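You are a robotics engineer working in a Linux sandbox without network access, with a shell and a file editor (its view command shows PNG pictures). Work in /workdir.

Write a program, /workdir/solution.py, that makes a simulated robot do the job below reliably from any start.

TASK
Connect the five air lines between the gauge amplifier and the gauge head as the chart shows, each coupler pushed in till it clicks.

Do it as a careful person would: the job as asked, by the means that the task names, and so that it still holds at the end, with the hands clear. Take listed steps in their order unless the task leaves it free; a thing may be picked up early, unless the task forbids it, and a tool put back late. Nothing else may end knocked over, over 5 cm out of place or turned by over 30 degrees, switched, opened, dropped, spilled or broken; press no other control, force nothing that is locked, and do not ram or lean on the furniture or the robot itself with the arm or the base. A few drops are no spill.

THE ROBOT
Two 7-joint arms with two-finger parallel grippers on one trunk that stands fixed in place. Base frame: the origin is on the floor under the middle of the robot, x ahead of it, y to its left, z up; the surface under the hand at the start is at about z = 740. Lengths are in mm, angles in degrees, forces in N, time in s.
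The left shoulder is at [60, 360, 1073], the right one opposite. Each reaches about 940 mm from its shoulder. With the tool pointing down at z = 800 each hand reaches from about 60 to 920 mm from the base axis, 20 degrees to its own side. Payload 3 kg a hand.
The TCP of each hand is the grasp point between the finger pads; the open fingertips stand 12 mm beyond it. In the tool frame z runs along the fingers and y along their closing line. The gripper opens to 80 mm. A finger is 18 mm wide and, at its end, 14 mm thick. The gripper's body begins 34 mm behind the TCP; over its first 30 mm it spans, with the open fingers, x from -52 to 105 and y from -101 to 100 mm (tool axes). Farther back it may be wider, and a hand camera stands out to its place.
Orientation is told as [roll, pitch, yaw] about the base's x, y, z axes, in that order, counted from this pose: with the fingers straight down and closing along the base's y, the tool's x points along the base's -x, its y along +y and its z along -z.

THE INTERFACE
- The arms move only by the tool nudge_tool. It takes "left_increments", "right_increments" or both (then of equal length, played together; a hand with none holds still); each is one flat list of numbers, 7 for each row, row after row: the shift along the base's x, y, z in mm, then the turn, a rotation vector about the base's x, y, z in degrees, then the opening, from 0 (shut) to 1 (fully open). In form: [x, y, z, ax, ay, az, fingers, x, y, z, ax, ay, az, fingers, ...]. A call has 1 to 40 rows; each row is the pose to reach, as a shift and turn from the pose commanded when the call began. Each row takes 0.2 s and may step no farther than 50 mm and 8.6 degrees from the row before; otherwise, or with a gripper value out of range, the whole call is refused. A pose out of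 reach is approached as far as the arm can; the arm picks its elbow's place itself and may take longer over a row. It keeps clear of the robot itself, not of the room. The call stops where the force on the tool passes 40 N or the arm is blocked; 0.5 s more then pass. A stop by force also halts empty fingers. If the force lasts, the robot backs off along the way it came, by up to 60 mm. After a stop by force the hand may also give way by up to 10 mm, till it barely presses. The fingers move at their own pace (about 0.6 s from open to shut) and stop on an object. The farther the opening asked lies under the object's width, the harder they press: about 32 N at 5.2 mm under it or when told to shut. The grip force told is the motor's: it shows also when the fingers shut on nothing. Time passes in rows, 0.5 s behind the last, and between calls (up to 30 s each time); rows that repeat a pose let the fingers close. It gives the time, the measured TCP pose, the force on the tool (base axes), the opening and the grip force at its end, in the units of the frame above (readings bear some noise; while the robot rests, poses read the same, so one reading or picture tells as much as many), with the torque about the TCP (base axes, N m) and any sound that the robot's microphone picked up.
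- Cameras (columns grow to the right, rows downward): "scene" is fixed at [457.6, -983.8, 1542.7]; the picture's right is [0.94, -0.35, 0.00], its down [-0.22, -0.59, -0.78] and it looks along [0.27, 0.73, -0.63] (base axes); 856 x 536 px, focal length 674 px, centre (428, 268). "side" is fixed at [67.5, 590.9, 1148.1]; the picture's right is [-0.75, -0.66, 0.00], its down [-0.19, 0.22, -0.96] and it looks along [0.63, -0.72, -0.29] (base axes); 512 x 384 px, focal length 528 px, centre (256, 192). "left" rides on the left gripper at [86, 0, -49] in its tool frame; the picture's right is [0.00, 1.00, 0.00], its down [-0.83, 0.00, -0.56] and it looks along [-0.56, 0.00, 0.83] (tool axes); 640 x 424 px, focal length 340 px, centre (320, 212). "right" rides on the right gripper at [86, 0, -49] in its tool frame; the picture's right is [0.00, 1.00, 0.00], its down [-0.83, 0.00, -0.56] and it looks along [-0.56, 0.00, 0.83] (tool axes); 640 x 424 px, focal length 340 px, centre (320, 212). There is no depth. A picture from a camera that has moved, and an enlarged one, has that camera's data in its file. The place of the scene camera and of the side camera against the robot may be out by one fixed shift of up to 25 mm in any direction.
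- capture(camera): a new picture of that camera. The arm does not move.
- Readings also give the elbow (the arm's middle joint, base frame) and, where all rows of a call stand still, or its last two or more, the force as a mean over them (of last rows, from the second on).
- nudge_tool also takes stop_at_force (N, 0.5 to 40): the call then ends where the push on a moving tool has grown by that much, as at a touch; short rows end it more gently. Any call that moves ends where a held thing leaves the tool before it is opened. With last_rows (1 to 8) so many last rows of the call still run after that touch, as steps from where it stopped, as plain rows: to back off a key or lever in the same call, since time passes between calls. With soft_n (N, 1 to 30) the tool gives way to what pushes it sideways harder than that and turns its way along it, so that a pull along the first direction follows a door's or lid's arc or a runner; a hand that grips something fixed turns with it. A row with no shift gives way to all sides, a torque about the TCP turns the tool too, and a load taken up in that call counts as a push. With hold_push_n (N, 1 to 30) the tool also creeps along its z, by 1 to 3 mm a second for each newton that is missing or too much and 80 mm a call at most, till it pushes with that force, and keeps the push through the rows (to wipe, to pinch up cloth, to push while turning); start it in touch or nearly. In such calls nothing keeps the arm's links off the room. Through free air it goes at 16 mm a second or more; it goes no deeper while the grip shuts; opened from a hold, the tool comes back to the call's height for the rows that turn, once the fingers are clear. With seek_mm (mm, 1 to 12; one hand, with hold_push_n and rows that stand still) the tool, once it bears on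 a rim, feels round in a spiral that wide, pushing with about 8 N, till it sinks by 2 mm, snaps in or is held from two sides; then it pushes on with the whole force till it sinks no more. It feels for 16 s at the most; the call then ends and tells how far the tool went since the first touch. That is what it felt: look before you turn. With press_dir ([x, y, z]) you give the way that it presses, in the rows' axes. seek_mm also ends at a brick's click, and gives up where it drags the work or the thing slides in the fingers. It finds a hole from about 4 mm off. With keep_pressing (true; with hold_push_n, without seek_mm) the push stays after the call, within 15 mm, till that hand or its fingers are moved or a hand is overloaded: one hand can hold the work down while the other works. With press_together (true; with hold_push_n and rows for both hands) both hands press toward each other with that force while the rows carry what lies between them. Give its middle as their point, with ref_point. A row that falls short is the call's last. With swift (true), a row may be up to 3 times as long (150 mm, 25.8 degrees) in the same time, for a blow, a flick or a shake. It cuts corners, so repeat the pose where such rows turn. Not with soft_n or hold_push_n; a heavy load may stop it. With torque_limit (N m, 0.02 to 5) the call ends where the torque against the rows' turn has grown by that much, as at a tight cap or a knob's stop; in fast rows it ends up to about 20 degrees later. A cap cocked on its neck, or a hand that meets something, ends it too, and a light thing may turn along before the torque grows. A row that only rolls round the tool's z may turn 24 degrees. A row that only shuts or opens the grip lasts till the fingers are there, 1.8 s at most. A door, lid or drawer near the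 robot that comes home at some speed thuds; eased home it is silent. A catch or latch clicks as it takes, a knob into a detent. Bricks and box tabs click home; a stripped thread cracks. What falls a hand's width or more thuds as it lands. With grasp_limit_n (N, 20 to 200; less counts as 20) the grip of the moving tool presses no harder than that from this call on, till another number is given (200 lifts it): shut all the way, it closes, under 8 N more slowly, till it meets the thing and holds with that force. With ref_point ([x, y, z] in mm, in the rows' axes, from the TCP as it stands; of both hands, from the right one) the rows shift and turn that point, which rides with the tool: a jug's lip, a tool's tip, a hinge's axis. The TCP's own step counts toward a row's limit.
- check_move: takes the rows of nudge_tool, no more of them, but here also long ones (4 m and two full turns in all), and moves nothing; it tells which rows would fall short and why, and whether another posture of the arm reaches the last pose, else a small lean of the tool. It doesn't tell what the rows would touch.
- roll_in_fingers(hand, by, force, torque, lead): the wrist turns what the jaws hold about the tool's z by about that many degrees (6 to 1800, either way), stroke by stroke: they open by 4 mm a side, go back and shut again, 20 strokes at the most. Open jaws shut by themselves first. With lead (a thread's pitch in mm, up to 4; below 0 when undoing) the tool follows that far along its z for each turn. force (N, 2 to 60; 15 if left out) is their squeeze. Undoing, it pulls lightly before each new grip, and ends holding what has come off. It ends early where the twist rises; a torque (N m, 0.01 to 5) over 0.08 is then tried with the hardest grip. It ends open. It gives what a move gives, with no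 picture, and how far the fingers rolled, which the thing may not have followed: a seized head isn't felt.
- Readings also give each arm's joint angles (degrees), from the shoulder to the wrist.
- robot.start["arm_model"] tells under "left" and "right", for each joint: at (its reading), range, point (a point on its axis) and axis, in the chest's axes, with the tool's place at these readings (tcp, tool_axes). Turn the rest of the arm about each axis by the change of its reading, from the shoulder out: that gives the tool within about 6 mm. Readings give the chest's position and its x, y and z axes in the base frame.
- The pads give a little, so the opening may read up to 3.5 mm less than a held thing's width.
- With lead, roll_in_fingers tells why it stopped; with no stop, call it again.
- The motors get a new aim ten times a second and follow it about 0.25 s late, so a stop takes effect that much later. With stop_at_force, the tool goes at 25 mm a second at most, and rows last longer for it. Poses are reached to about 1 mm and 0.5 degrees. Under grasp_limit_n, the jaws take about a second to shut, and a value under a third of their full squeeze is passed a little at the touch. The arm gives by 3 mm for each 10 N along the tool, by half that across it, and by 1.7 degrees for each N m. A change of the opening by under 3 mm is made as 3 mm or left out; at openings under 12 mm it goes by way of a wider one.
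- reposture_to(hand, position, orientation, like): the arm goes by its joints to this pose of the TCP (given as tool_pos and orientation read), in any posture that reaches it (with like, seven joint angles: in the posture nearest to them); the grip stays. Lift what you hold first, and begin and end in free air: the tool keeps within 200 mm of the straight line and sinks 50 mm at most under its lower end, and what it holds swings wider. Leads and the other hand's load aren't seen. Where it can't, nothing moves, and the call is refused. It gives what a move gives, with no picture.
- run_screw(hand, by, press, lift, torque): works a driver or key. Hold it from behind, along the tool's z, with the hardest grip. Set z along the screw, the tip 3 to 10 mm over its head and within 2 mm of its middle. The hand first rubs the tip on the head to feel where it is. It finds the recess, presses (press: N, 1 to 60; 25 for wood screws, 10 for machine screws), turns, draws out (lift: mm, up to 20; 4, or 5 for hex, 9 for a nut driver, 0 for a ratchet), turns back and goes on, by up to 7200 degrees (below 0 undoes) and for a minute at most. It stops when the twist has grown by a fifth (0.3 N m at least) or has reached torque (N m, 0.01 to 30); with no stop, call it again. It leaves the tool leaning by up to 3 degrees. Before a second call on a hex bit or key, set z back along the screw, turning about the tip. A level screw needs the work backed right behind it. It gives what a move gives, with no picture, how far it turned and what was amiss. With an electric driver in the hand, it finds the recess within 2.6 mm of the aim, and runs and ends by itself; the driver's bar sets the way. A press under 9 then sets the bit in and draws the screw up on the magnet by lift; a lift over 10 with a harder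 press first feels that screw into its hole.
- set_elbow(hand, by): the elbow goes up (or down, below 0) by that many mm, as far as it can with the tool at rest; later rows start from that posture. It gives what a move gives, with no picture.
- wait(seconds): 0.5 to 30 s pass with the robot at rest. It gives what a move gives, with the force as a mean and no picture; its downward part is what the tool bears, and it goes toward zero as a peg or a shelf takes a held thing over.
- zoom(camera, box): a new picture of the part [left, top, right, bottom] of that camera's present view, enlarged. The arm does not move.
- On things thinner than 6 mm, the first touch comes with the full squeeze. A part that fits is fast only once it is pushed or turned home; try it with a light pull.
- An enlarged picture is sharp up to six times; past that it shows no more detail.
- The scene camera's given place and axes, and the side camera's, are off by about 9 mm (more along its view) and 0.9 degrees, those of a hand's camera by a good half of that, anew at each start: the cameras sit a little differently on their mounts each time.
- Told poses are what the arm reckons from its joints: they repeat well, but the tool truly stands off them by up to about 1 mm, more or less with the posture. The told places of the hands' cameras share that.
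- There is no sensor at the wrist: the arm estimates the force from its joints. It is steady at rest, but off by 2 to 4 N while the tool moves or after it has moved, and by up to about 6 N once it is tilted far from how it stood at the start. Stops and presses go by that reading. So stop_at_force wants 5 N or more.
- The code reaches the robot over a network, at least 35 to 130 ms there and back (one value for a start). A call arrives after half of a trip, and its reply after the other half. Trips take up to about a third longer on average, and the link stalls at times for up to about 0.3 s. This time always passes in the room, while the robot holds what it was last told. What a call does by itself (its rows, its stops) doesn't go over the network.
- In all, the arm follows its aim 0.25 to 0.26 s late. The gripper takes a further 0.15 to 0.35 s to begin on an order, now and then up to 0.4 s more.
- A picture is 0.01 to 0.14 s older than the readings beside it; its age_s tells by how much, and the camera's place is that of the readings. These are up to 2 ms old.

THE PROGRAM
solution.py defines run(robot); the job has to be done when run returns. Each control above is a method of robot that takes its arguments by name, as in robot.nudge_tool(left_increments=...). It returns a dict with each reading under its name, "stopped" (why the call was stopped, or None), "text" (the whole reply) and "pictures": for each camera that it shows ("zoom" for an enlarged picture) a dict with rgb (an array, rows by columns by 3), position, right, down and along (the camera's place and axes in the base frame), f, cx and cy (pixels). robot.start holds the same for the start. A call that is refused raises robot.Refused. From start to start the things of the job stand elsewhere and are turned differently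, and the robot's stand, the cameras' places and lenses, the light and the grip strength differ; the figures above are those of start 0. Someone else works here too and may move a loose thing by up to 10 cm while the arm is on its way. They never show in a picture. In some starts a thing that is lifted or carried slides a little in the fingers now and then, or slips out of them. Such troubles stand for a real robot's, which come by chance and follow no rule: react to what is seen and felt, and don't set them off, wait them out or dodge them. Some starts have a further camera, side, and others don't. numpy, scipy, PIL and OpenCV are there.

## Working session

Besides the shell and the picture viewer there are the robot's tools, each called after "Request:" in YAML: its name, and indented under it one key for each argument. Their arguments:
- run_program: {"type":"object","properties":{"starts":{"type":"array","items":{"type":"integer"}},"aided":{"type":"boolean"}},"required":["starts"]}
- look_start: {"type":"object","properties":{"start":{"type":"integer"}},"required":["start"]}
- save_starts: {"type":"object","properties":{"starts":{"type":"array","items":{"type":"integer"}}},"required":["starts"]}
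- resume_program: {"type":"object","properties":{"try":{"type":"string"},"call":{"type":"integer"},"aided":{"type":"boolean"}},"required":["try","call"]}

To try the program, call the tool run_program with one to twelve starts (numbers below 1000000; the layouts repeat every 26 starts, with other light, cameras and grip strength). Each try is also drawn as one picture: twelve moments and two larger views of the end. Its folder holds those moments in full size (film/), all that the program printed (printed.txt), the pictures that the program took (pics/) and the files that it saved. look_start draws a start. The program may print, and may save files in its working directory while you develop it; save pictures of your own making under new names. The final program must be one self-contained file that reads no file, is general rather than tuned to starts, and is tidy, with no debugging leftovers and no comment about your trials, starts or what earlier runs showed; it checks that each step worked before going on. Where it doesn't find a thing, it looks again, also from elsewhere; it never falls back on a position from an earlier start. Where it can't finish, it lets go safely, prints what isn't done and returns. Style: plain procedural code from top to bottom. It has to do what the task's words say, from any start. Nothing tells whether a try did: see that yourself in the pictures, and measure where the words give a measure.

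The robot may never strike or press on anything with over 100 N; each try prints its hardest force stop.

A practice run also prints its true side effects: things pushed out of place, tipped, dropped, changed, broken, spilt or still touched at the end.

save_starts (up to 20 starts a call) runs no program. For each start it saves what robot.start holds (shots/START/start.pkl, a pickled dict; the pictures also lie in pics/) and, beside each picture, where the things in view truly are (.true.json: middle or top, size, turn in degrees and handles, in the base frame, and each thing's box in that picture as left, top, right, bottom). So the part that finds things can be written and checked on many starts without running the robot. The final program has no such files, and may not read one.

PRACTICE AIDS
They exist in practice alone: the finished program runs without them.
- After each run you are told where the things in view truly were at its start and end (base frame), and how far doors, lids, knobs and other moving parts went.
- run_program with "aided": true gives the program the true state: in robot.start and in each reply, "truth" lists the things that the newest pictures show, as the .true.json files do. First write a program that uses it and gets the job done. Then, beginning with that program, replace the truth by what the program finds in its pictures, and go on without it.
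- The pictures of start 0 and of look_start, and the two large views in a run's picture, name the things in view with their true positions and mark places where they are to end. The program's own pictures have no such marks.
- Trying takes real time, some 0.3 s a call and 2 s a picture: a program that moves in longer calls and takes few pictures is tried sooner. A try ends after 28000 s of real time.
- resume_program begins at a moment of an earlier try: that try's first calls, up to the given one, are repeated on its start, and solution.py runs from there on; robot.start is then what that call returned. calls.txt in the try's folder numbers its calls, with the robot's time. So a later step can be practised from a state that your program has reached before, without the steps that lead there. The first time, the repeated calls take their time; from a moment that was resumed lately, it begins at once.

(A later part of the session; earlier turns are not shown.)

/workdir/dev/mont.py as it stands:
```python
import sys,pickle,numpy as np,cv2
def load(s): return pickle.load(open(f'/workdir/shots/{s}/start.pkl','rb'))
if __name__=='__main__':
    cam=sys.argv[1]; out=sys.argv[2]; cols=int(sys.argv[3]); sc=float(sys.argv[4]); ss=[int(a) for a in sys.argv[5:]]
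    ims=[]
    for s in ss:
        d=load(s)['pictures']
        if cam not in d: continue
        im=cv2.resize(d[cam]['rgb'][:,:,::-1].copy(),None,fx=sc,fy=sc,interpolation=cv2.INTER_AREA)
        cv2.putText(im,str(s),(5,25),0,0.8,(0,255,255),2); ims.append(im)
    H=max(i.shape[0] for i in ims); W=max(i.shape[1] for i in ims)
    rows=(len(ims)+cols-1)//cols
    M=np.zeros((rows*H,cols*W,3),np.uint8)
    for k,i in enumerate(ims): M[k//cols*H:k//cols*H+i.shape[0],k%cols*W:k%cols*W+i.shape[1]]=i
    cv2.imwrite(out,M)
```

View /workdir/dev/v/a.png

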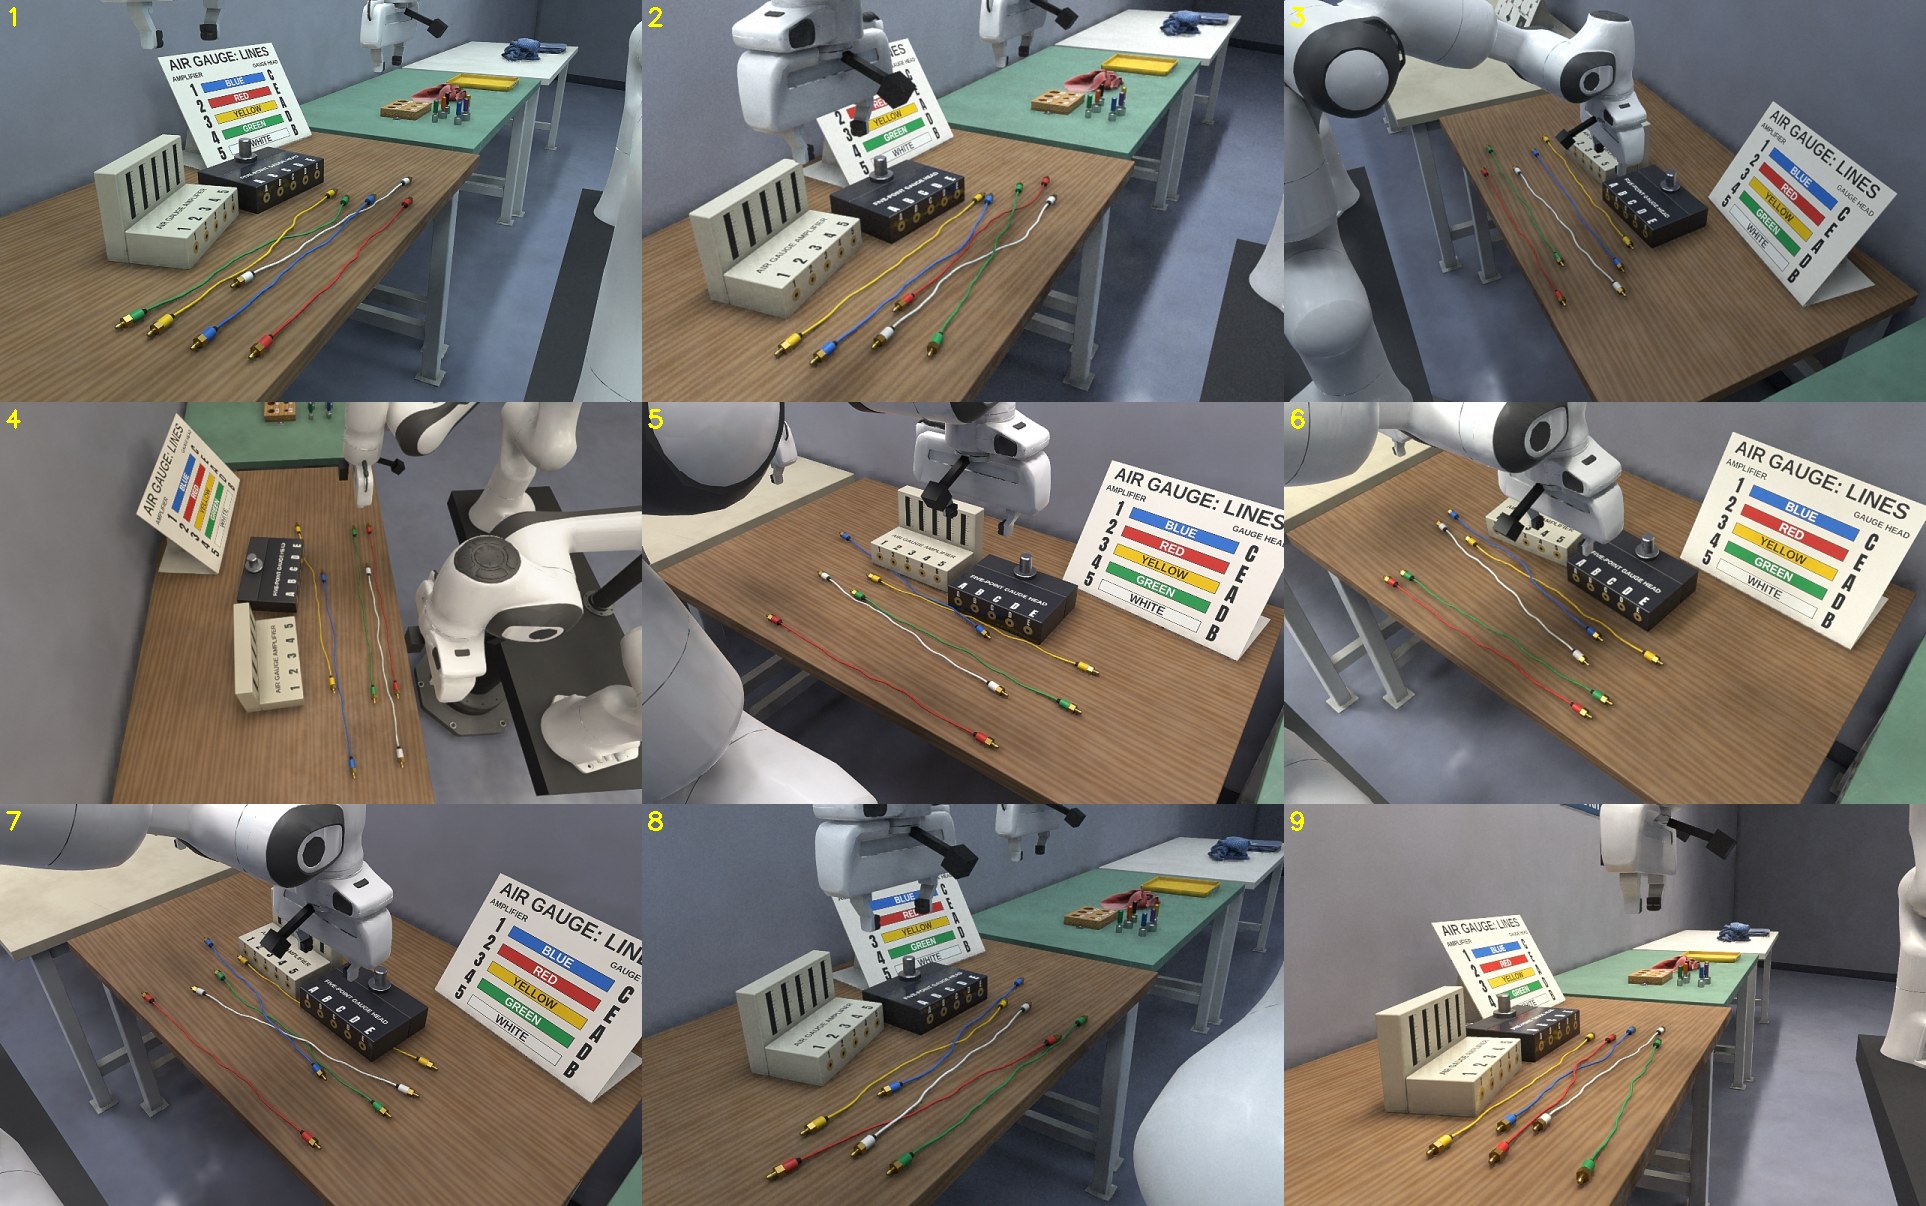

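View /workdir/dev/v/b.png

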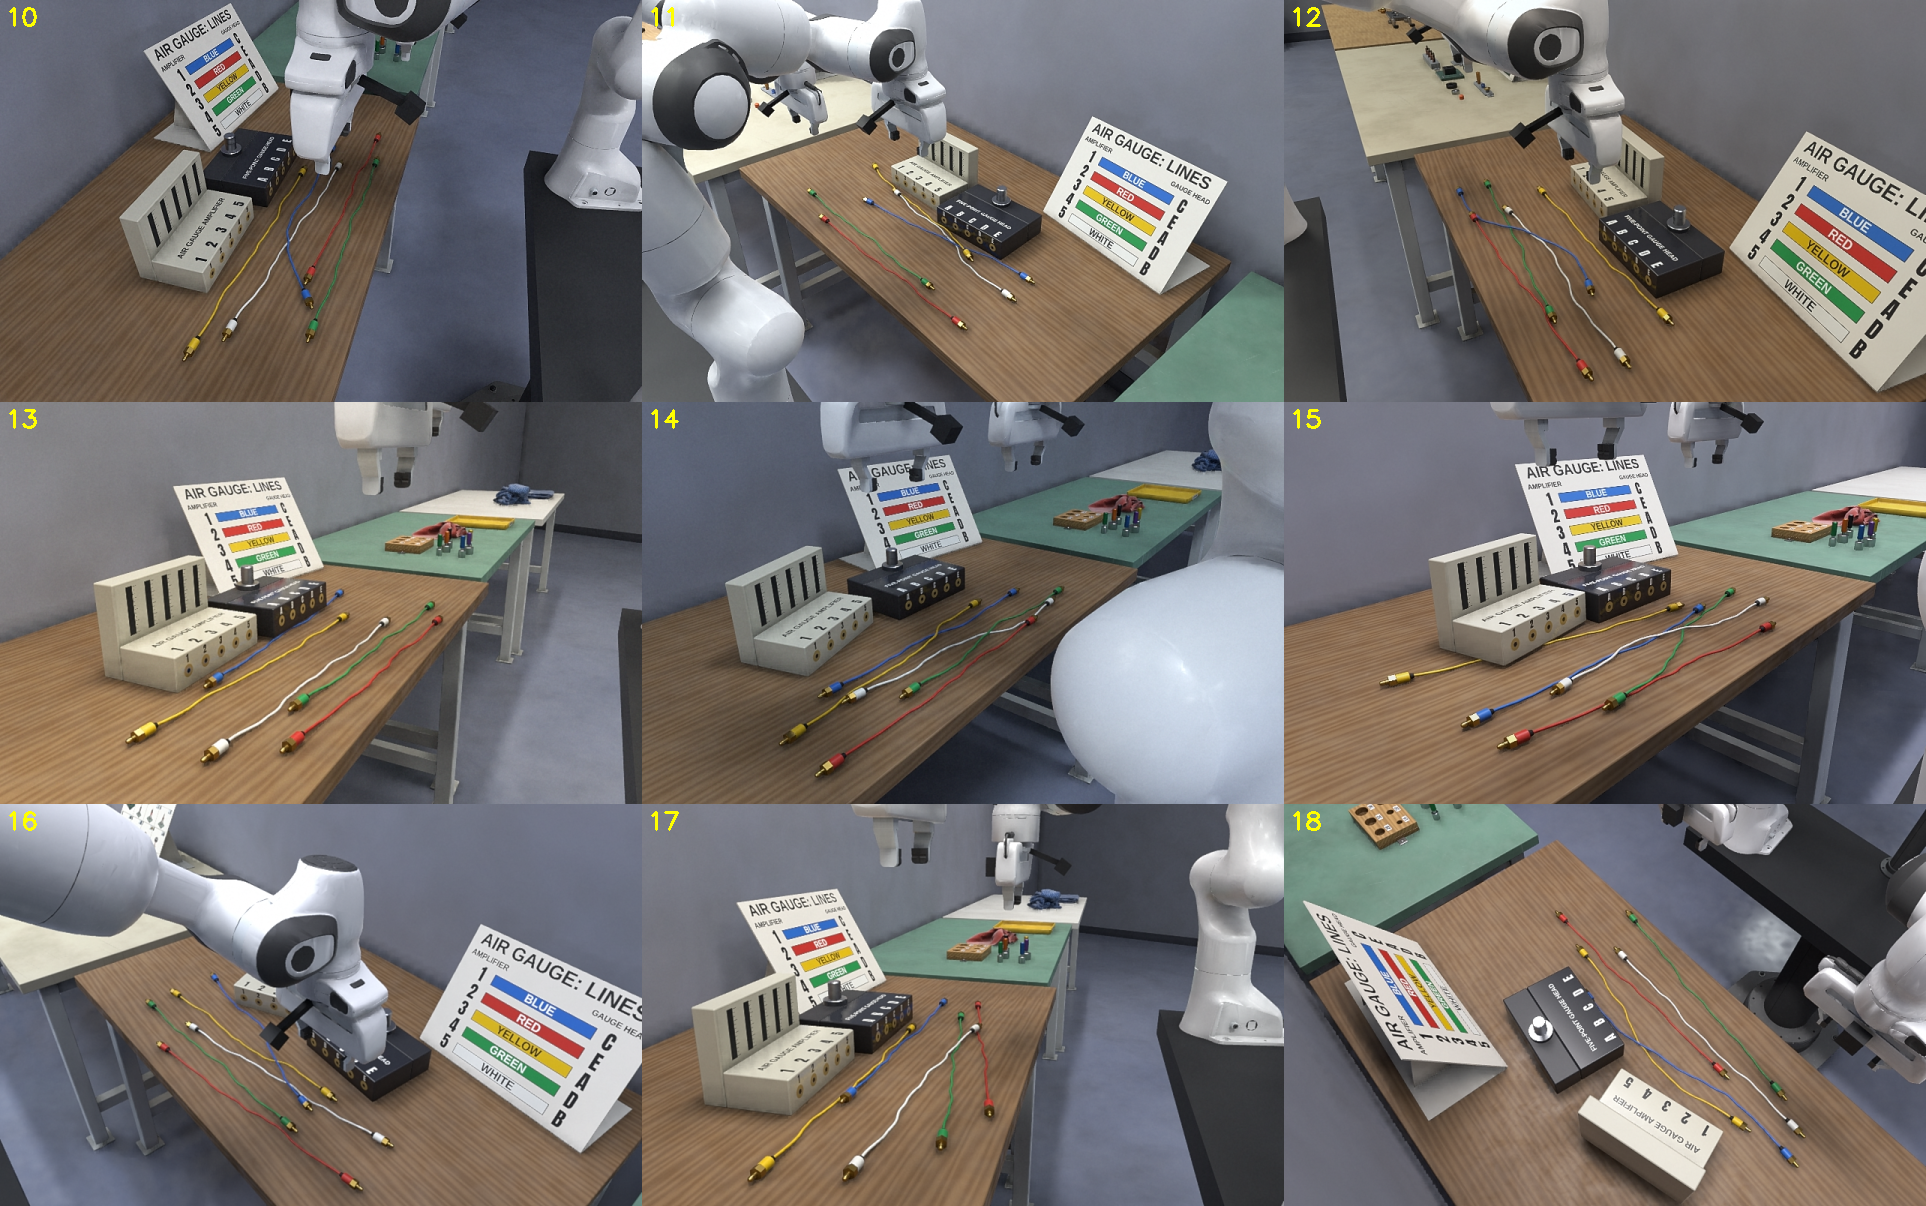

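View /workdir/dev/v/c.png

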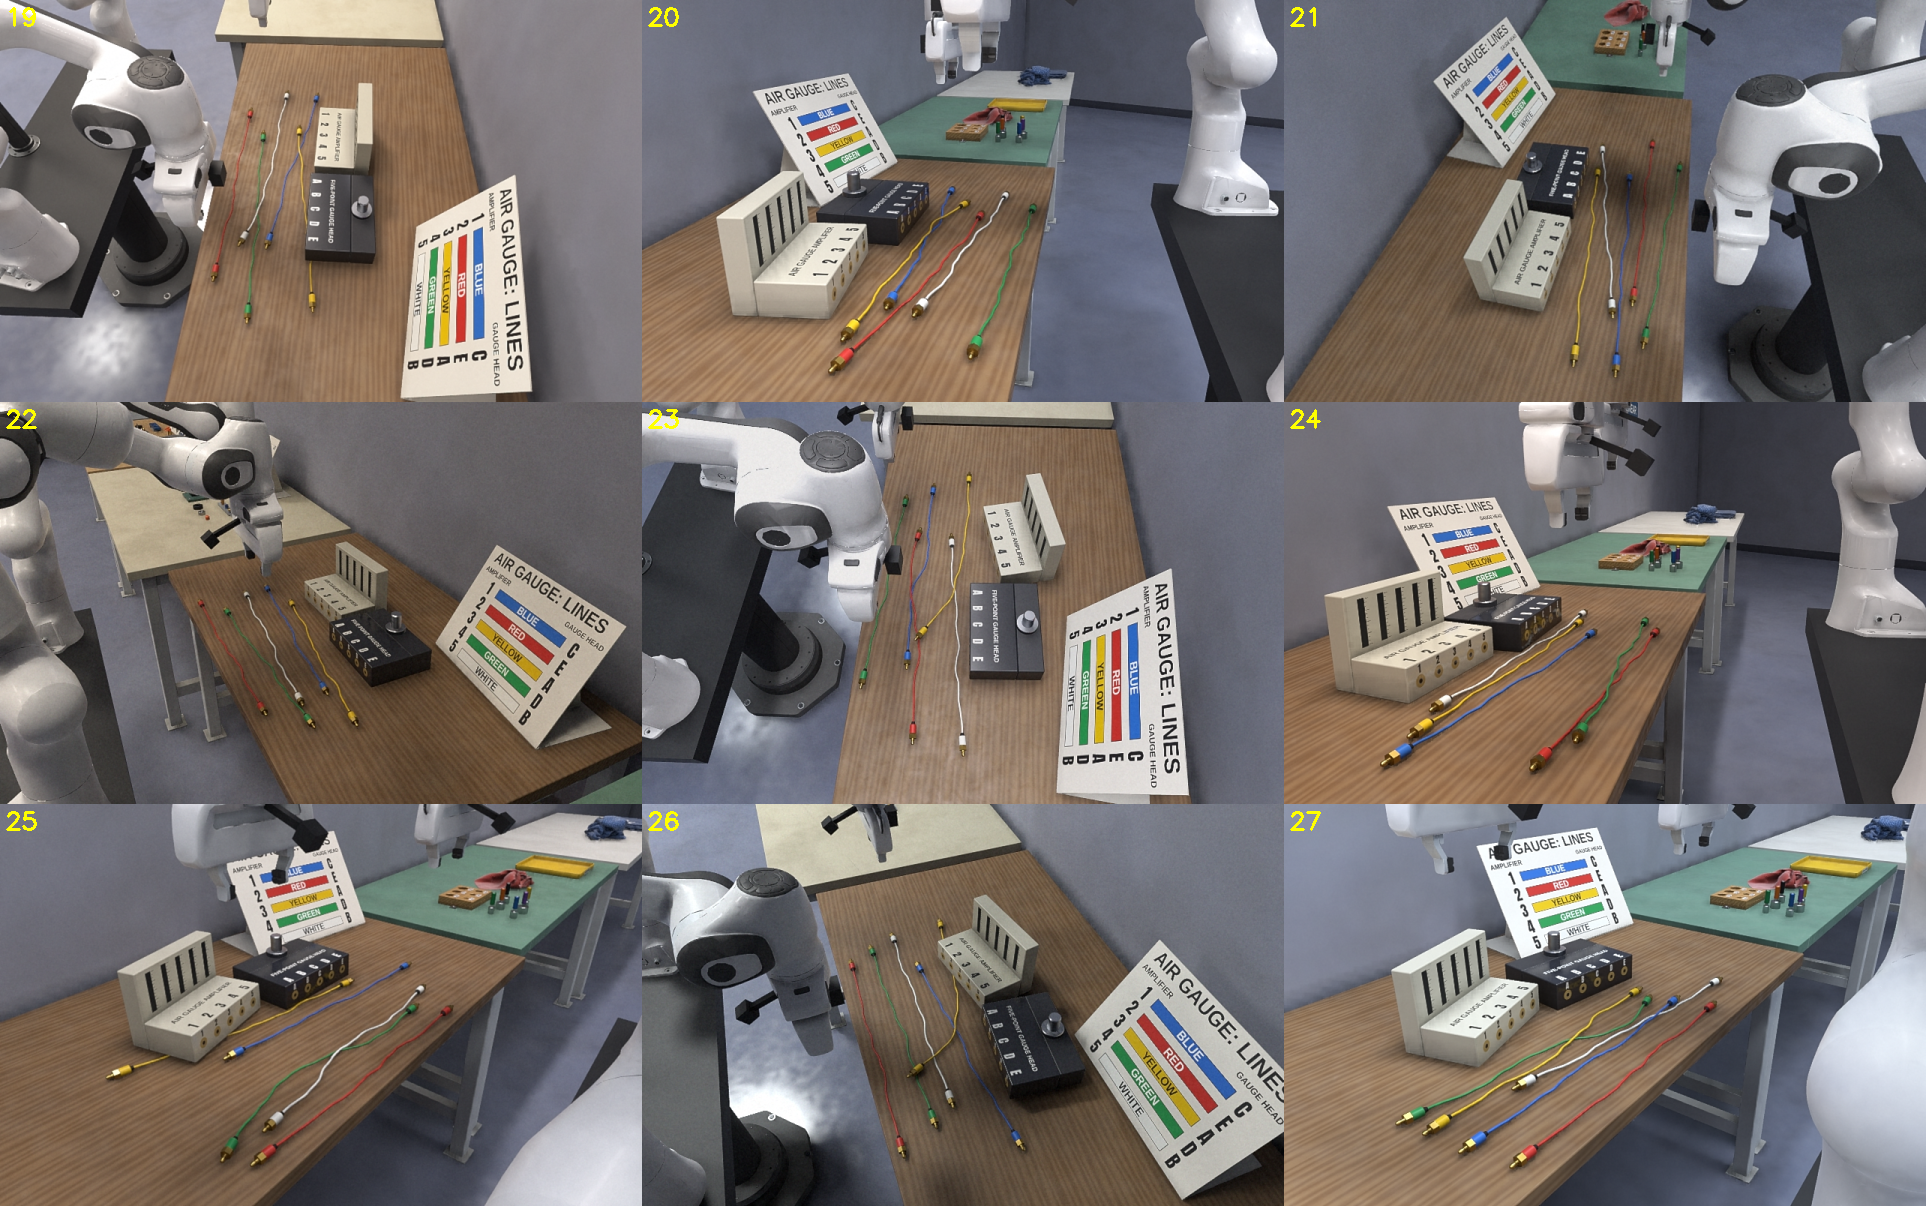

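```bash
cd /workdir; cat > dev/truth.py <<'EOF'
import json,glob
def things(s):
    th={}
    for f in glob.glob(f'/workdir/shots/{s}/pics/*.true.json'):
        for t in json.load(open(f))['things']:
            th[(t['name'],tuple(t['centre']))]=t
    return list(th.values())
EOF
python3 - <<'EOF'
import sys; sys.path.insert(0,'dev')
from truth import *
for s in range(26):
    print(s, ' '.join(f"{t['name'][0].upper()}({t['centre'][0]:.0f},{t['centre'][1]:.0f},{t['centre'][2]-740:.0f};{t['yaw']:.0f},{t['tilt']})" for t in sorted(things(s),key=lambda t:(t['name'],-t['centre'][1])) if 'coupler' in t['name']))
EOF
python3 dev/mont.py right dev/v/a.png 3 1 1 2 3 4 5 6 7 8 9
```

```text
0 B(692,59,7;-175,90) B(736,-496,7;-176,90) G(587,167,7;-180,90) G(588,-389,7;-180,90) R(521,130,7;178,90) R(507,-426,7;178,90) W(657,200,7;178,90) W(638,-356,7;178,90) Y(805,212,7;168,90) Y(586,-263,11;118,93)
1 B(550,364,7;-180,90) B(554,-192,8;-178,89) G(667,377,7;173,90) G(600,-161,7;-165,90) R(475,344,7;-179,90) R(479,-212,7;-179,90) W(595,217,7;173,90) W(527,-335,7;173,90) Y(621,369,7;-178,90) Y(644,-183,7;179,90)
2 B(638,139,7;178,90) B(655,-411,7;-165,90) G(510,49,7;-168,90) G(621,-495,7;-163,90) R(606,-10,7;176,90) R(581,-558,7;-170,90) W(584,73,7;-180,90) W(533,-472,7;-180,90) Y(694,150,7;178,90) Y(677,-406,7;178,90)
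3 B(636,330,7;179,90) B(630,-226,7;179,90) G(518,412,7;180,90) G(514,-145,7;180,90) R(467,296,7;-180,90) R(468,-260,7;-180,90) W(553,261,7;-176,90) W(594,-294,7;-176,90) Y(695,389,7;179,90) Y(686,-167,7;179,90)
4 B(614,409,7;-176,90) B(649,-146,7;-176,90) G(541,235,7;179,90) G(535,-321,7;179,90) R(479,226,7;-179,90) R(484,-330,7;-179,90) W(496,392,7;-179,90) W(507,-164,7;-179,90) Y(646,202,7;-174,90) Y(722,-347,7;-171,90)
5 B(835,350,7;167,90) B(703,-189,7;160,90) G(651,124,7;176,90) G(615,-431,7;176,90) R(477,204,7;179,90) R(463,-352,7;179,90) W(662,247,7;171,90) W(577,-303,7;171,90) Y(725,141,7;178,90) Y(726,-415,7;-180,90)
6 B(735,274,7;170,90) B(641,-271,7;171,90) G(516,178,7;-179,90) G(528,-378,7;-179,90) R(481,189,7;-180,90) R(483,-367,7;-180,90) W(684,257,7;169,90) W(576,-288,7;169,90) Y(689,155,7;173,90) Y(663,-399,7;178,90)
7 B(703,318,7;169,90) B(604,-225,7;169,90) G(642,178,7;173,90) G(625,-374,7;178,90) R(468,223,7;-179,90) R(482,-333,7;-179,90) W(569,161,7;-167,90) W(695,-380,7;-167,90) Y(722,189,7;176,90) Y(780,-361,7;-172,90)
8 B(622,124,7;169,90) B(689,-423,7;-172,90) G(484,254,7;178,90) G(468,-302,7;179,90) R(607,350,7;171,90) R(477,-189,7;167,90) W(553,255,8;-176,90) W(600,-299,7;-176,90) Y(648,263,7;179,90) Y(652,-286,7;-167,90)
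9 B(687,218,7;-179,90) B(671,-333,7;179,90) G(527,303,7;-174,90) G(584,-250,7;-174,90) R(650,298,7;-173,90) R(694,-253,7;177,90) W(639,199,7;-178,90) W(604,-356,7;175,90) Y(736,306,7;-179,90) Y(743,-249,7;-179,90)
10 B(579,183,7;-142,90) B(683,-342,7;180,90) G(550,249,7;-180,90) G(553,-307,7;-180,90) R(596,126,7;178,90) R(575,-430,7;178,90) W(691,291,7;179,90) W(642,-263,7;175,90) Y(737,345,7;179,90) Y(725,-211,7;179,90)
11 B(630,193,7;-170,90) B(728,-353,7;-179,90) G(530,346,7;-180,90) G(533,-210,7;-180,90) R(487,199,7;-178,90) R(505,-357,7;-178,90) W(724,180,7;173,90) W(651,-367,7;179,90) Y(766,355,7;162,90) Y(681,-193,8;164,87)
12 B(496,345,7;177,90) B(629,-169,7;167,90) G(573,350,7;176,90) G(530,-204,7;175,90) R(493,202,7;-178,90) R(528,-353,7;-176,90) W(578,193,7;-170,90) W(596,-359,7;-179,90) Y(690,246,7;-177,90) Y(717,-309,7;-177,90)
13 B(746,256,7;-176,90) B(788,-299,7;-174,90) G(589,260,7;177,90) G(556,-295,7;177,90) R(543,356,7;177,90) R(512,-199,7;177,90) W(617,415,7;179,90) W(607,-141,7;179,90) Y(728,425,7;177,90) Y(699,-130,7;177,90)
14 B(635,223,7;178,90) B(614,-330,7;178,90) G(528,146,7;-180,90) G(529,-405,7;179,90) R(494,342,7;-179,90) R(499,-214,7;-180,90) W(590,212,7;174,90) W(515,-332,7;-177,90) Y(588,332,7;-174,90) Y(650,-217,7;-180,90)
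15 B(620,348,7;-180,90) B(636,-207,7;-172,90) G(513,196,9;-176,90) G(642,-341,7;-171,90) R(543,347,7;173,90) R(485,-206,7;174,90) W(601,215,7;-170,90) W(560,-330,7;175,90) Y(802,365,7;165,90) Y(675,-177,7;169,90)
16 B(776,329,7;168,90) B(664,-210,8;173,90) G(581,322,7;-178,90) G(603,-233,7;-178,90) R(525,143,7;-172,90) R(606,-407,7;-172,90) W(615,168,7;-170,90) W(715,-379,7;-170,90) Y(654,326,7;-174,90) Y(717,-222,7;-179,90)
17 B(694,167,7;-180,90) B(695,-389,7;-180,90) G(512,257,7;-168,90) G(624,-288,7;-167,90) R(468,152,7;-166,90) R(605,-387,7;-166,90) W(599,352,7;180,90) W(568,-202,11;165,92) Y(708,382,7;180,90) Y(707,-174,7;180,90)
18 B(677,308,7;176,90) B(746,-238,7;177,90) G(586,206,7;172,90) G(511,-345,7;172,90) R(646,96,7;-180,90) R(650,-460,7;-180,90) W(622,280,7;179,90) W(609,-276,7;179,90) Y(702,202,7;-168,90) Y(677,-342,7;176,90)
19 B(707,247,7;171,90) B(605,-300,7;169,90) G(551,65,7;-177,90) G(578,-490,7;-177,90) R(498,164,7;179,90) R(484,-392,7;179,90) W(608,254,7;175,90) W(539,-296,8;159,90) Y(659,94,8;-178,90) Y(724,-459,7;-174,90)
20 B(638,255,7;-176,90) B(675,-299,7;-179,90) G(487,345,7;177,90) G(461,-210,7;177,90) R(649,410,7;170,90) R(570,-141,7;177,90) W(588,265,7;175,90) W(535,-288,7;175,90) Y(666,344,7;179,90) Y(620,-206,7;161,90)
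21 B(615,403,7;-176,90) B(654,-152,7;-176,90) G(563,337,7;175,90) G(512,-217,7;175,90) R(598,243,7;-180,90) R(601,-313,7;-180,90) W(641,279,7;-168,90) W(754,-265,7;-168,90) Y(701,396,7;-175,90) Y(750,-158,7;-175,90)
22 B(687,352,7;174,90) B(625,-200,7;174,90) G(528,267,7;-178,90) G(547,-289,7;-178,90) R(471,353,7;180,90) R(468,-203,7;180,90) W(614,343,7;174,90) W(557,-210,7;174,90) Y(718,224,7;171,90) Y(636,-326,7;171,90)
23 B(633,302,7;177,90) B(607,-249,7;-178,90) G(554,253,7;175,90) G(507,-301,7;175,90) R(603,129,7;169,90) R(636,-422,7;-177,90) W(698,111,7;-175,90) W(748,-443,7;-175,90) Y(740,353,7;179,90) Y(635,-181,10;146,96)
24 B(702,436,7;172,90) B(624,-114,7;172,90) G(503,320,7;-176,90) G(533,-234,7;-177,90) R(528,397,7;176,90) R(494,-159,7;176,90) W(734,290,7;176,90) W(693,-264,7;176,90) Y(716,368,7;176,90) Y(676,-186,7;176,90)
25 B(698,125,7;175,90) B(651,-429,7;175,90) G(522,298,7;-157,90) G(523,-242,7;179,90) R(474,275,7;179,90) R(460,-281,7;179,90) W(512,216,7;-174,90) W(555,-335,7;-175,90) Y(813,294,7;169,90) Y(710,-252,7;170,90)
```

View /workdir/dev/v/a.png

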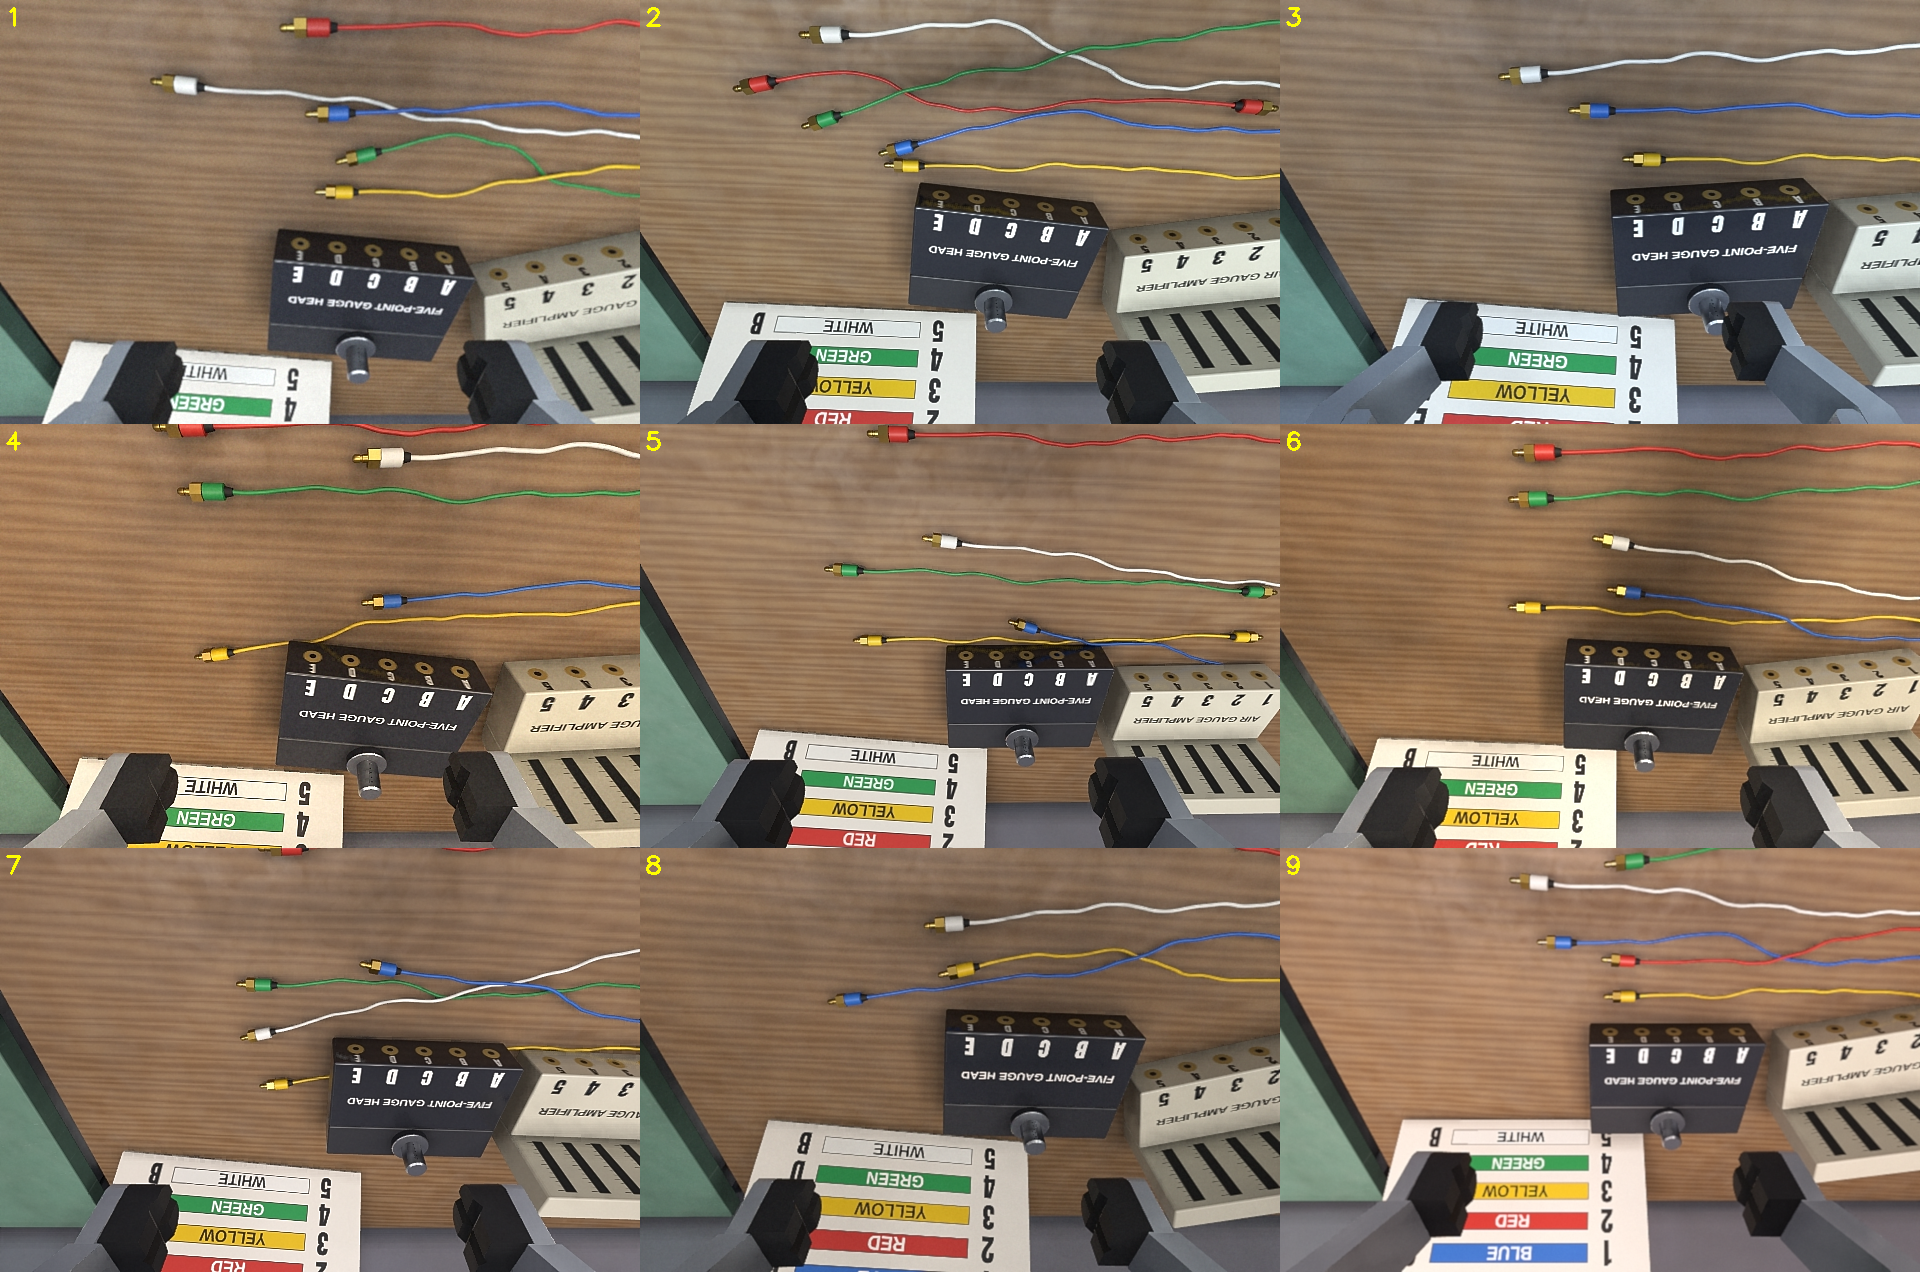

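```bash
cd /workdir; python3 - <<'EOF'
import sys; sys.path.insert(0,'dev')
from mont import load
import numpy as np
from scipy.spatial.transform import Rotation as Ro
np.set_printoptions(precision=2,suppress=True,linewidth=200)
R0=np.diag([-1,1,-1.])
for s in range(0,40,2):
    d=load(s)
    o=[]
    for h in ('left','right'):
        R=Ro.from_euler('xyz',d[h+'_orientation'],degrees=True).as_matrix()@R0
        p=d['pictures'][h]
        o+=[R.T@(p['position']-d[h+'_tool_pos']),R.T@p['along'],p['f'],p['cx'],p['cy'],p['rgb'].shape]
    print(s,*o)
EOF
cat > dev/base.py <<'EOF'
import numpy as np, cv2, pickle, time
from scipy.spatial.transform import Rotation as Ro
np.set_printoptions(precision=2,suppress=True,linewidth=200)
R0=np.diag([-1.,1.,-1.])
def rot(roll=0,pitch=0,yaw=0):
    return Ro.from_euler('xyz',[roll,pitch,yaw],degrees=True).as_matrix()@R0
class Bot:
    def __init__(s,robot):
        s.r=robot; s.last=robot.start; s.n=0
        s.cmd={h:s.pose(h) for h in ('left','right')}
        s.open={h:s.last[h+'_width']/80 for h in ('left','right')}
    def pose(s,h):
        return np.array(s.last[h+'_tool_pos'],float), rot(*s.last[h+'_orientation'])
    def go(s,h,p=None,R=None,w=None,step=40,astep=8,hold=0,**kw):
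        p0,Ra=s.cmd[h]
        p=p0 if p is None else np.array(p,float); R=Ra if R is None else R
        if w is not None: s.open[h]=w/80
        rv=Ro.from_matrix(R@Ra.T).as_rotvec(degrees=True)
        n=int(max(1,np.ceil(np.linalg.norm(p-p0)/step),np.ceil(np.linalg.norm(rv)/astep)))
        rows=[]
        for k in list(range(1,n+1))+[n]*hold:
            rows+=list((p-p0)*k/n)+list(rv*k/n)+[s.open[h]]
        t=time.time()
        s.last=s.r.nudge_tool(**{h+'_increments':[float(v) for v in rows]},**kw)
        s.cmd[h]=(p,R)
        L=s.last
        print(h,'t',L['time'],'rt %.1f'%(time.time()-t),'cmd',p,'got',L[h+'_tool_pos'],L[h+'_orientation'],'F',L[h+'_contact_force'],'w',L[h+'_width'],L[h+'_finger_force'],'stop',L['stopped'],list(L.get('pictures',{})))
        return L
    def snap(s,cam,name=None,box=None):
        t=time.time()
        L=s.r.capture(camera=cam) if box is None else s.r.zoom(camera=cam,box=box)
        pic=L['pictures'][cam if box is None else 'zoom']
        s.n+=1
        pickle.dump(dict(pic=pic,read={k:v for k,v in s.last.items() if k!='pictures'},truth=L.get('truth')),open(f'{name or "p%02d"%s.n}.pkl','wb'))
        print('snap',cam,name,pic['rgb'].shape,pic['f'],'rt %.1f'%(time.time()-t))
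        return pic
EOF
cat > dev/e1.py <<'EOF'
def run(robot):
    b=Bot(robot)
    print(robot.start.get('truth'))
    L=b.go('right',[600,-82,900],rot(0,0,0)); print(L['text']); print(L.keys())
    b.snap('right','r1')
    b.go('right',[660,-82,820],rot(0,0,0)); b.snap('right','r2')
    b.go('right',[660,-82,800],rot(0,-30,0)); b.snap('right','r3')
    b.snap('right','r3z',[160,106,480,318])
    b.go('right',[660,-22,800],rot(0,-30,0)); b.snap('right','r4')
    b.go('right',[630,-226,850],rot(0,0,0)); b.snap('right','r5')
    b.go('right',[630,-226,800],rot(0,0,-90)); b.snap('right','r6')
    b.go('right',[630,-226,770],rot(0,0,-90),w=40,hold=4); b.snap('right','r7')
    b.go('right',[630,-300,950],rot(0,0,0),w=80)
    b.go('right',[700,-400,1000],rot(0,-30,-20)); b.snap('right','r8')
    b.go('left',[600,180,900],rot(0,0,0)); b.snap('left','l1')
    b.go('left',[660,180,800],rot(0,-30,0)); b.snap('left','l2')
    b.go('left',[660,120,800],rot(0,-30,0)); b.snap('left','l3')
    b.snap('scene','s1')
EOF
cat dev/base.py dev/e1.py > solution.py
```

```text
0 [ 85.6   0.5 -48.8] [-0.56 -0.    0.83] 340.0 320.0 212.0 (424, 640, 3) [ 85.39  -0.26 -49.45] [-0.56 -0.    0.83] 340.0 320.0 212.0 (424, 640, 3)
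2 [ 86.8   1.1 -48.2] [-0.56  0.    0.83] 340.0 320.0 212.0 (424, 640, 3) [ 85.4   0.3 -49.5] [-0.56  0.    0.83] 340.0 320.0 212.0 (424, 640, 3)
4 [ 86.1   -0.55 -48.4 ] [-0.56  0.    0.83] 340.0 320.0 212.0 (424, 640, 3) [ 86.4   -0.55 -49.4 ] [-0.56  0.    0.83] 340.0 320.0 212.0 (424, 640, 3)
6 [ 85.6   0.6 -48.4] [-0.56  0.    0.83] 340.0 320.0 212.0 (424, 640, 3) [ 85.4  -0.3 -49.5] [-0.56  0.    0.83] 340.0 320.0 212.0 (424, 640, 3)
8 [ 86.61   0.3  -48.85] [-0.56 -0.    0.83] 340.0 320.0 212.0 (424, 640, 3) [ 85.6   0.4 -49.5] [-0.56 -0.    0.83] 340.0 320.0 212.0 (424, 640, 3)
10 [ 86.7   0.2 -48.7] [-0.56 -0.    0.83] 340.0 320.0 212.0 (424, 640, 3) [ 85.99   0.26 -48.95] [-0.56 -0.    0.83] 340.0 320.0 212.0 (424, 640, 3)
12 [ 86.69  -0.1  -48.65] [-0.56  0.    0.83] 340.0 320.0 212.0 (424, 640, 3) [ 86.3   0.3 -49.4] [-0.56  0.    0.83] 340.0 320.0 212.0 (424, 640, 3)
14 [ 85.5  -0.3 -48.6] [-0.56  0.    0.83] 340.0 320.0 212.0 (424, 640, 3) [ 85.8  -0.4 -49.4] [-0.56 -0.    0.83] 340.0 320.0 212.0 (424, 640, 3)
16 [ 86.1   1.  -48.8] [-0.56  0.    0.83] 340.0 320.0 212.0 (424, 640, 3) [ 85.21   0.44 -49.45] [-0.56  0.    0.83] 340.0 320.0 212.0 (424, 640, 3)
18 [ 85.7   0.6 -48.6] [-0.56 -0.    0.83] 340.0 320.0 212.0 (424, 640, 3) [ 85.1   -0.25 -49.4 ] [-0.56 -0.    0.83] 340.0 320.0 212.0 (424, 640, 3)
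20 [ 86.92  -0.1  -48.65] [-0.56  0.    0.83] 340.0 320.0 212.0 (424, 640, 3) [ 86.    0.3 -49.5] [-0.56  0.    0.83] 340.0 320.0 212.0 (424, 640, 3)
22 [ 86.6  -0.5 -48.9] [-0.56 -0.    0.83] 340.0 320.0 212.0 (424, 640, 3) [ 86.2   0.5 -49.3] [-0.56 -0.    0.83] 340.0 320.0 212.0 (424, 640, 3)
24 [ 85.8   -0.65 -48.7 ] [-0.56 -0.    0.83] 340.0 320.0 212.0 (424, 640, 3) [ 86.6  -0.4 -49.6] [-0.56 -0.    0.83] 340.0 320.0 212.0 (424, 640, 3)
26 [ 85.1   -0.65 -48.7 ] [-0.56 -0.    0.83] 340.0 320.0 212.0 (424, 640, 3) [ 86.69  -0.4  -49.55] [-0.56 -0.    0.83] 340.0 320.0 212.0 (424, 640, 3)
28 [ 86.4   0.5 -48.9] [-0.56  0.    0.83] 340.0 320.0 212.0 (424, 640, 3) [ 85.71   0.7  -49.45] [-0.56  0.    0.83] 340.0 320.0 212.0 (424, 640, 3)
30 [ 85.1    0.25 -48.8 ] [-0.56 -0.    0.83] 340.0 320.0 212.0 (424, 640, 3) [ 85.9  -0.7 -49.5] [-0.56 -0.    0.83] 340.0 320.0 212.0 (424, 640, 3)
32 [ 85.1   0.5 -48.5] [-0.56  0.    0.83] 340.0 320.0 212.0 (424, 640, 3) [ 85.7   -0.55 -49.4 ] [-0.56  0.    0.83] 340.0 320.0 212.0 (424, 640, 3)
34 [ 85.7  -0.5 -48.6] [-0.56  0.    0.83] 340.0 320.0 212.0 (424, 640, 3) [ 86.21  -0.45 -49.35] [-0.56  0.    0.83] 340.0 320.0 212.0 (424, 640, 3)
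36 [ 85.5    0.15 -48.8 ] [-0.56 -0.    0.83] 340.0 320.0 212.0 (424, 640, 3) [ 85.4  -0.2 -49.3] [-0.56 -0.    0.83] 340.0 320.0 212.0 (424, 640, 3)
38 [ 86.2   1.  -48.7] [-0.56  0.    0.83] 340.0 320.0 212.0 (424, 640, 3) [ 85.6  -0.1 -49.4] [-0.56  0.    0.83] 340.0 320.0 212.0 (424, 640, 3)
```

Request:
run_program:
  starts: [3]
  aided: true

```text
start 3: the program ran to its end; ended at 21 s after 25 calls; force stops 0; side effects: none; picture: runs/003_start3/film.png
truly, at the start (base frame, mm): blue air line middle [633.0, 52.0, 743.0]; blue coupler middle [636.0, 330.0, 747.0], turned 179.0 degrees; blue coupler middle [630.0, -226.0, 747.0], turned 179.0 degrees; red air line middle [468.0, 18.0, 743.0]; red coupler middle [467.0, 296.0, 747.0], turned -180.0 degrees; red coupler middle [468.0, -260.0, 747.0], turned -180.0 degrees; yellow air line middle [691.0, 111.0, 743.0]; yellow coupler middle [695.0, 389.0, 747.0], turned 179.0 degrees; yellow coupler middle [686.0, -167.0, 747.0], turned 179.0 degrees; green air line middle [515.0, 133.0, 743.0]; green coupler middle [518.0, 412.0, 747.0], turned 180.0 degrees; green coupler middle [514.0, -145.0, 747.0], turned 180.0 degrees; white air line middle [574.0, -16.0, 743.0]; white coupler middle [553.0, 261.0, 747.0], turned -176.0 degrees; white coupler middle [594.0, -294.0, 747.0], turned -176.0 degrees; gauge head middle [806.0, -82.0, 795.0], turned -86.0 degrees
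truly, at the end (base frame, mm): blue air line middle [633.0, 52.0, 743.0]; blue coupler middle [636.0, 330.0, 747.0], turned 179.0 degrees; blue coupler middle [630.0, -226.0, 747.0], turned 179.0 degrees; red air line middle [468.0, 18.0, 743.0]; red coupler middle [467.0, 296.0, 747.0], turned -180.0 degrees; red coupler middle [468.0, -260.0, 747.0], turned -180.0 degrees; yellow air line middle [691.0, 111.0, 743.0]; yellow coupler middle [695.0, 389.0, 747.0], turned 179.0 degrees; yellow coupler middle [686.0, -167.0, 747.0], turned 179.0 degrees; green air line middle [515.0, 133.0, 743.0]; green coupler middle [518.0, 412.0, 747.0], turned 180.0 degrees; green coupler middle [514.0, -145.0, 747.0], turned 180.0 degrees; white air line middle [574.0, -16.0, 743.0]; white coupler middle [553.0, 261.0, 747.0], turned -176.0 degrees; white coupler middle [594.0, -294.0, 747.0], turned -176.0 degrees; gauge amplifier middle [807.0, 196.0, 820.0], turned -84.0 degrees
 -0.1, 1073.1]
chest axes: [[1.0, 0.0, 0.0001], [0.0, 1.0, 0.0001], [-0.0001, -0.0001, 1.0]]
dict_keys(['stopped', 'text', 'time', 'left_tool_pos', 'left_orientation', 'left_contact_force', 'left_wrist_torque', 'left_width', 'left_finger_force', 'left_joint angles', 'left_elbow', 'right_tool_pos', 'right_orientation', 'right_contact_force', 'right_wrist_torque', 'right_width', 'right_finger_force', 'right_joint angles', 'right_elbow', "right joints allow a turn about the tool's z of", 'chest position', 'chest axes', 'truth', 'pictures'])
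snap right r1 (424, 640, 3) 340.0 rt 0.5
right t 2.8 rt 0.5 cmd [660. -82. 820.] got [660.0, -81.8, 820.4] [0.1, 0.1, 0.1] F [-0.5, 0.2, -0.6] w 80.0 0.2 stop None []
snap right r2 (424, 640, 3) 340.0 rt 0.4
right t 4.3 rt 0.7 cmd [660. -82. 800.] got [659.6, -81.1, 799.7] [0.3, -30.1, -0.3] F [-0.4, 0.8, -0.1] w 80.0 0.1 stop None []
snap right r3 (424, 640, 3) 340.0 rt 0.4
snap right r3z (424, 640, 3) 680.0 rt 0.3
right t 5.4 rt 0.5 cmd [660. -22. 800.] got [659.7, -22.2, 800.6] [0.1, -30.1, -0.3] F [0.2, 0.1, 1.0] w 80.0 0.0 stop None []
snap right r4 (424, 640, 3) 340.0 rt 0.5
right t 7.3 rt 0.8 cmd [ 630. -226.  850.] got [629.6, -226.5, 850.4] [0.2, 0.1, 0.3] F [-0.6, 0.0, -0.2] w 80.0 0.0 stop None []
snap right r5 (424, 640, 3) 340.0 rt 0.4
right t 10.3 rt 1.3 cmd [ 630. -226.  800.] got [630.3, -226.1, 800.4] [-0.1, -0.1, -90.0] F [0.4, 2.2, 0.1] w 80.0 0.1 stop None []
snap right r6 (424, 640, 3) 340.0 rt 0.4
right t 11.9 rt 0.7 cmd [ 630. -226.  770.] got [629.8, -225.8, 770.3] [-0.1, -0.1, -89.9] F [0.3, 0.8, 0.8] w 40.0 0.0 stop None []
snap right r7 (424, 640, 3) 340.0 rt 0.5
right t 15.0 rt 1.3 cmd [ 630. -300.  950.] got [629.8, -300.3, 950.5] [0.0, -0.1, 0.0] F [-0.1, 1.0, 0.3] w 80.0 0.1 stop None []
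right t 16.5 rt 0.7 cmd [ 700. -400. 1000.] got [700.4, -399.6, 1000.7] [0.0, -29.8, -19.7] F [-1.3, 1.3, 0.7] w 80.0 0.1 stop None []
snap right r8 (424, 640, 3) 340.0 rt 0.5
left t 18.7 rt 1.0 cmd [600. 180. 900.] got [600.2, 179.7, 899.9] [0.0, 0.1, 0.1] F [-0.2, 0.1, 0.6] w 80.0 0.0 stop None []
snap left l1 (424, 640, 3) 340.0 rt 0.8
left t 20.2 rt 0.7 cmd [660. 180. 800.] got [660.0, 179.7, 799.7] [0.0, -29.8, -0.2] F [-1.0, 2.6, -0.1] w 80.0 0.0 stop None []
snap left l2 (424, 640, 3) 340.0 rt 0.5
left t 21.2 rt 0.5 cmd [660. 120. 800.] got [660.1, 120.5, 800.2] [0.2, -29.9, -0.2] F [0.8, 2.3, 0.5] w 80.0 0.0 stop None []
snap left l3 (424, 640, 3) 340.0 rt 0.4
snap scene s1 (536, 856, 3) 736.3 rt 0.7
```

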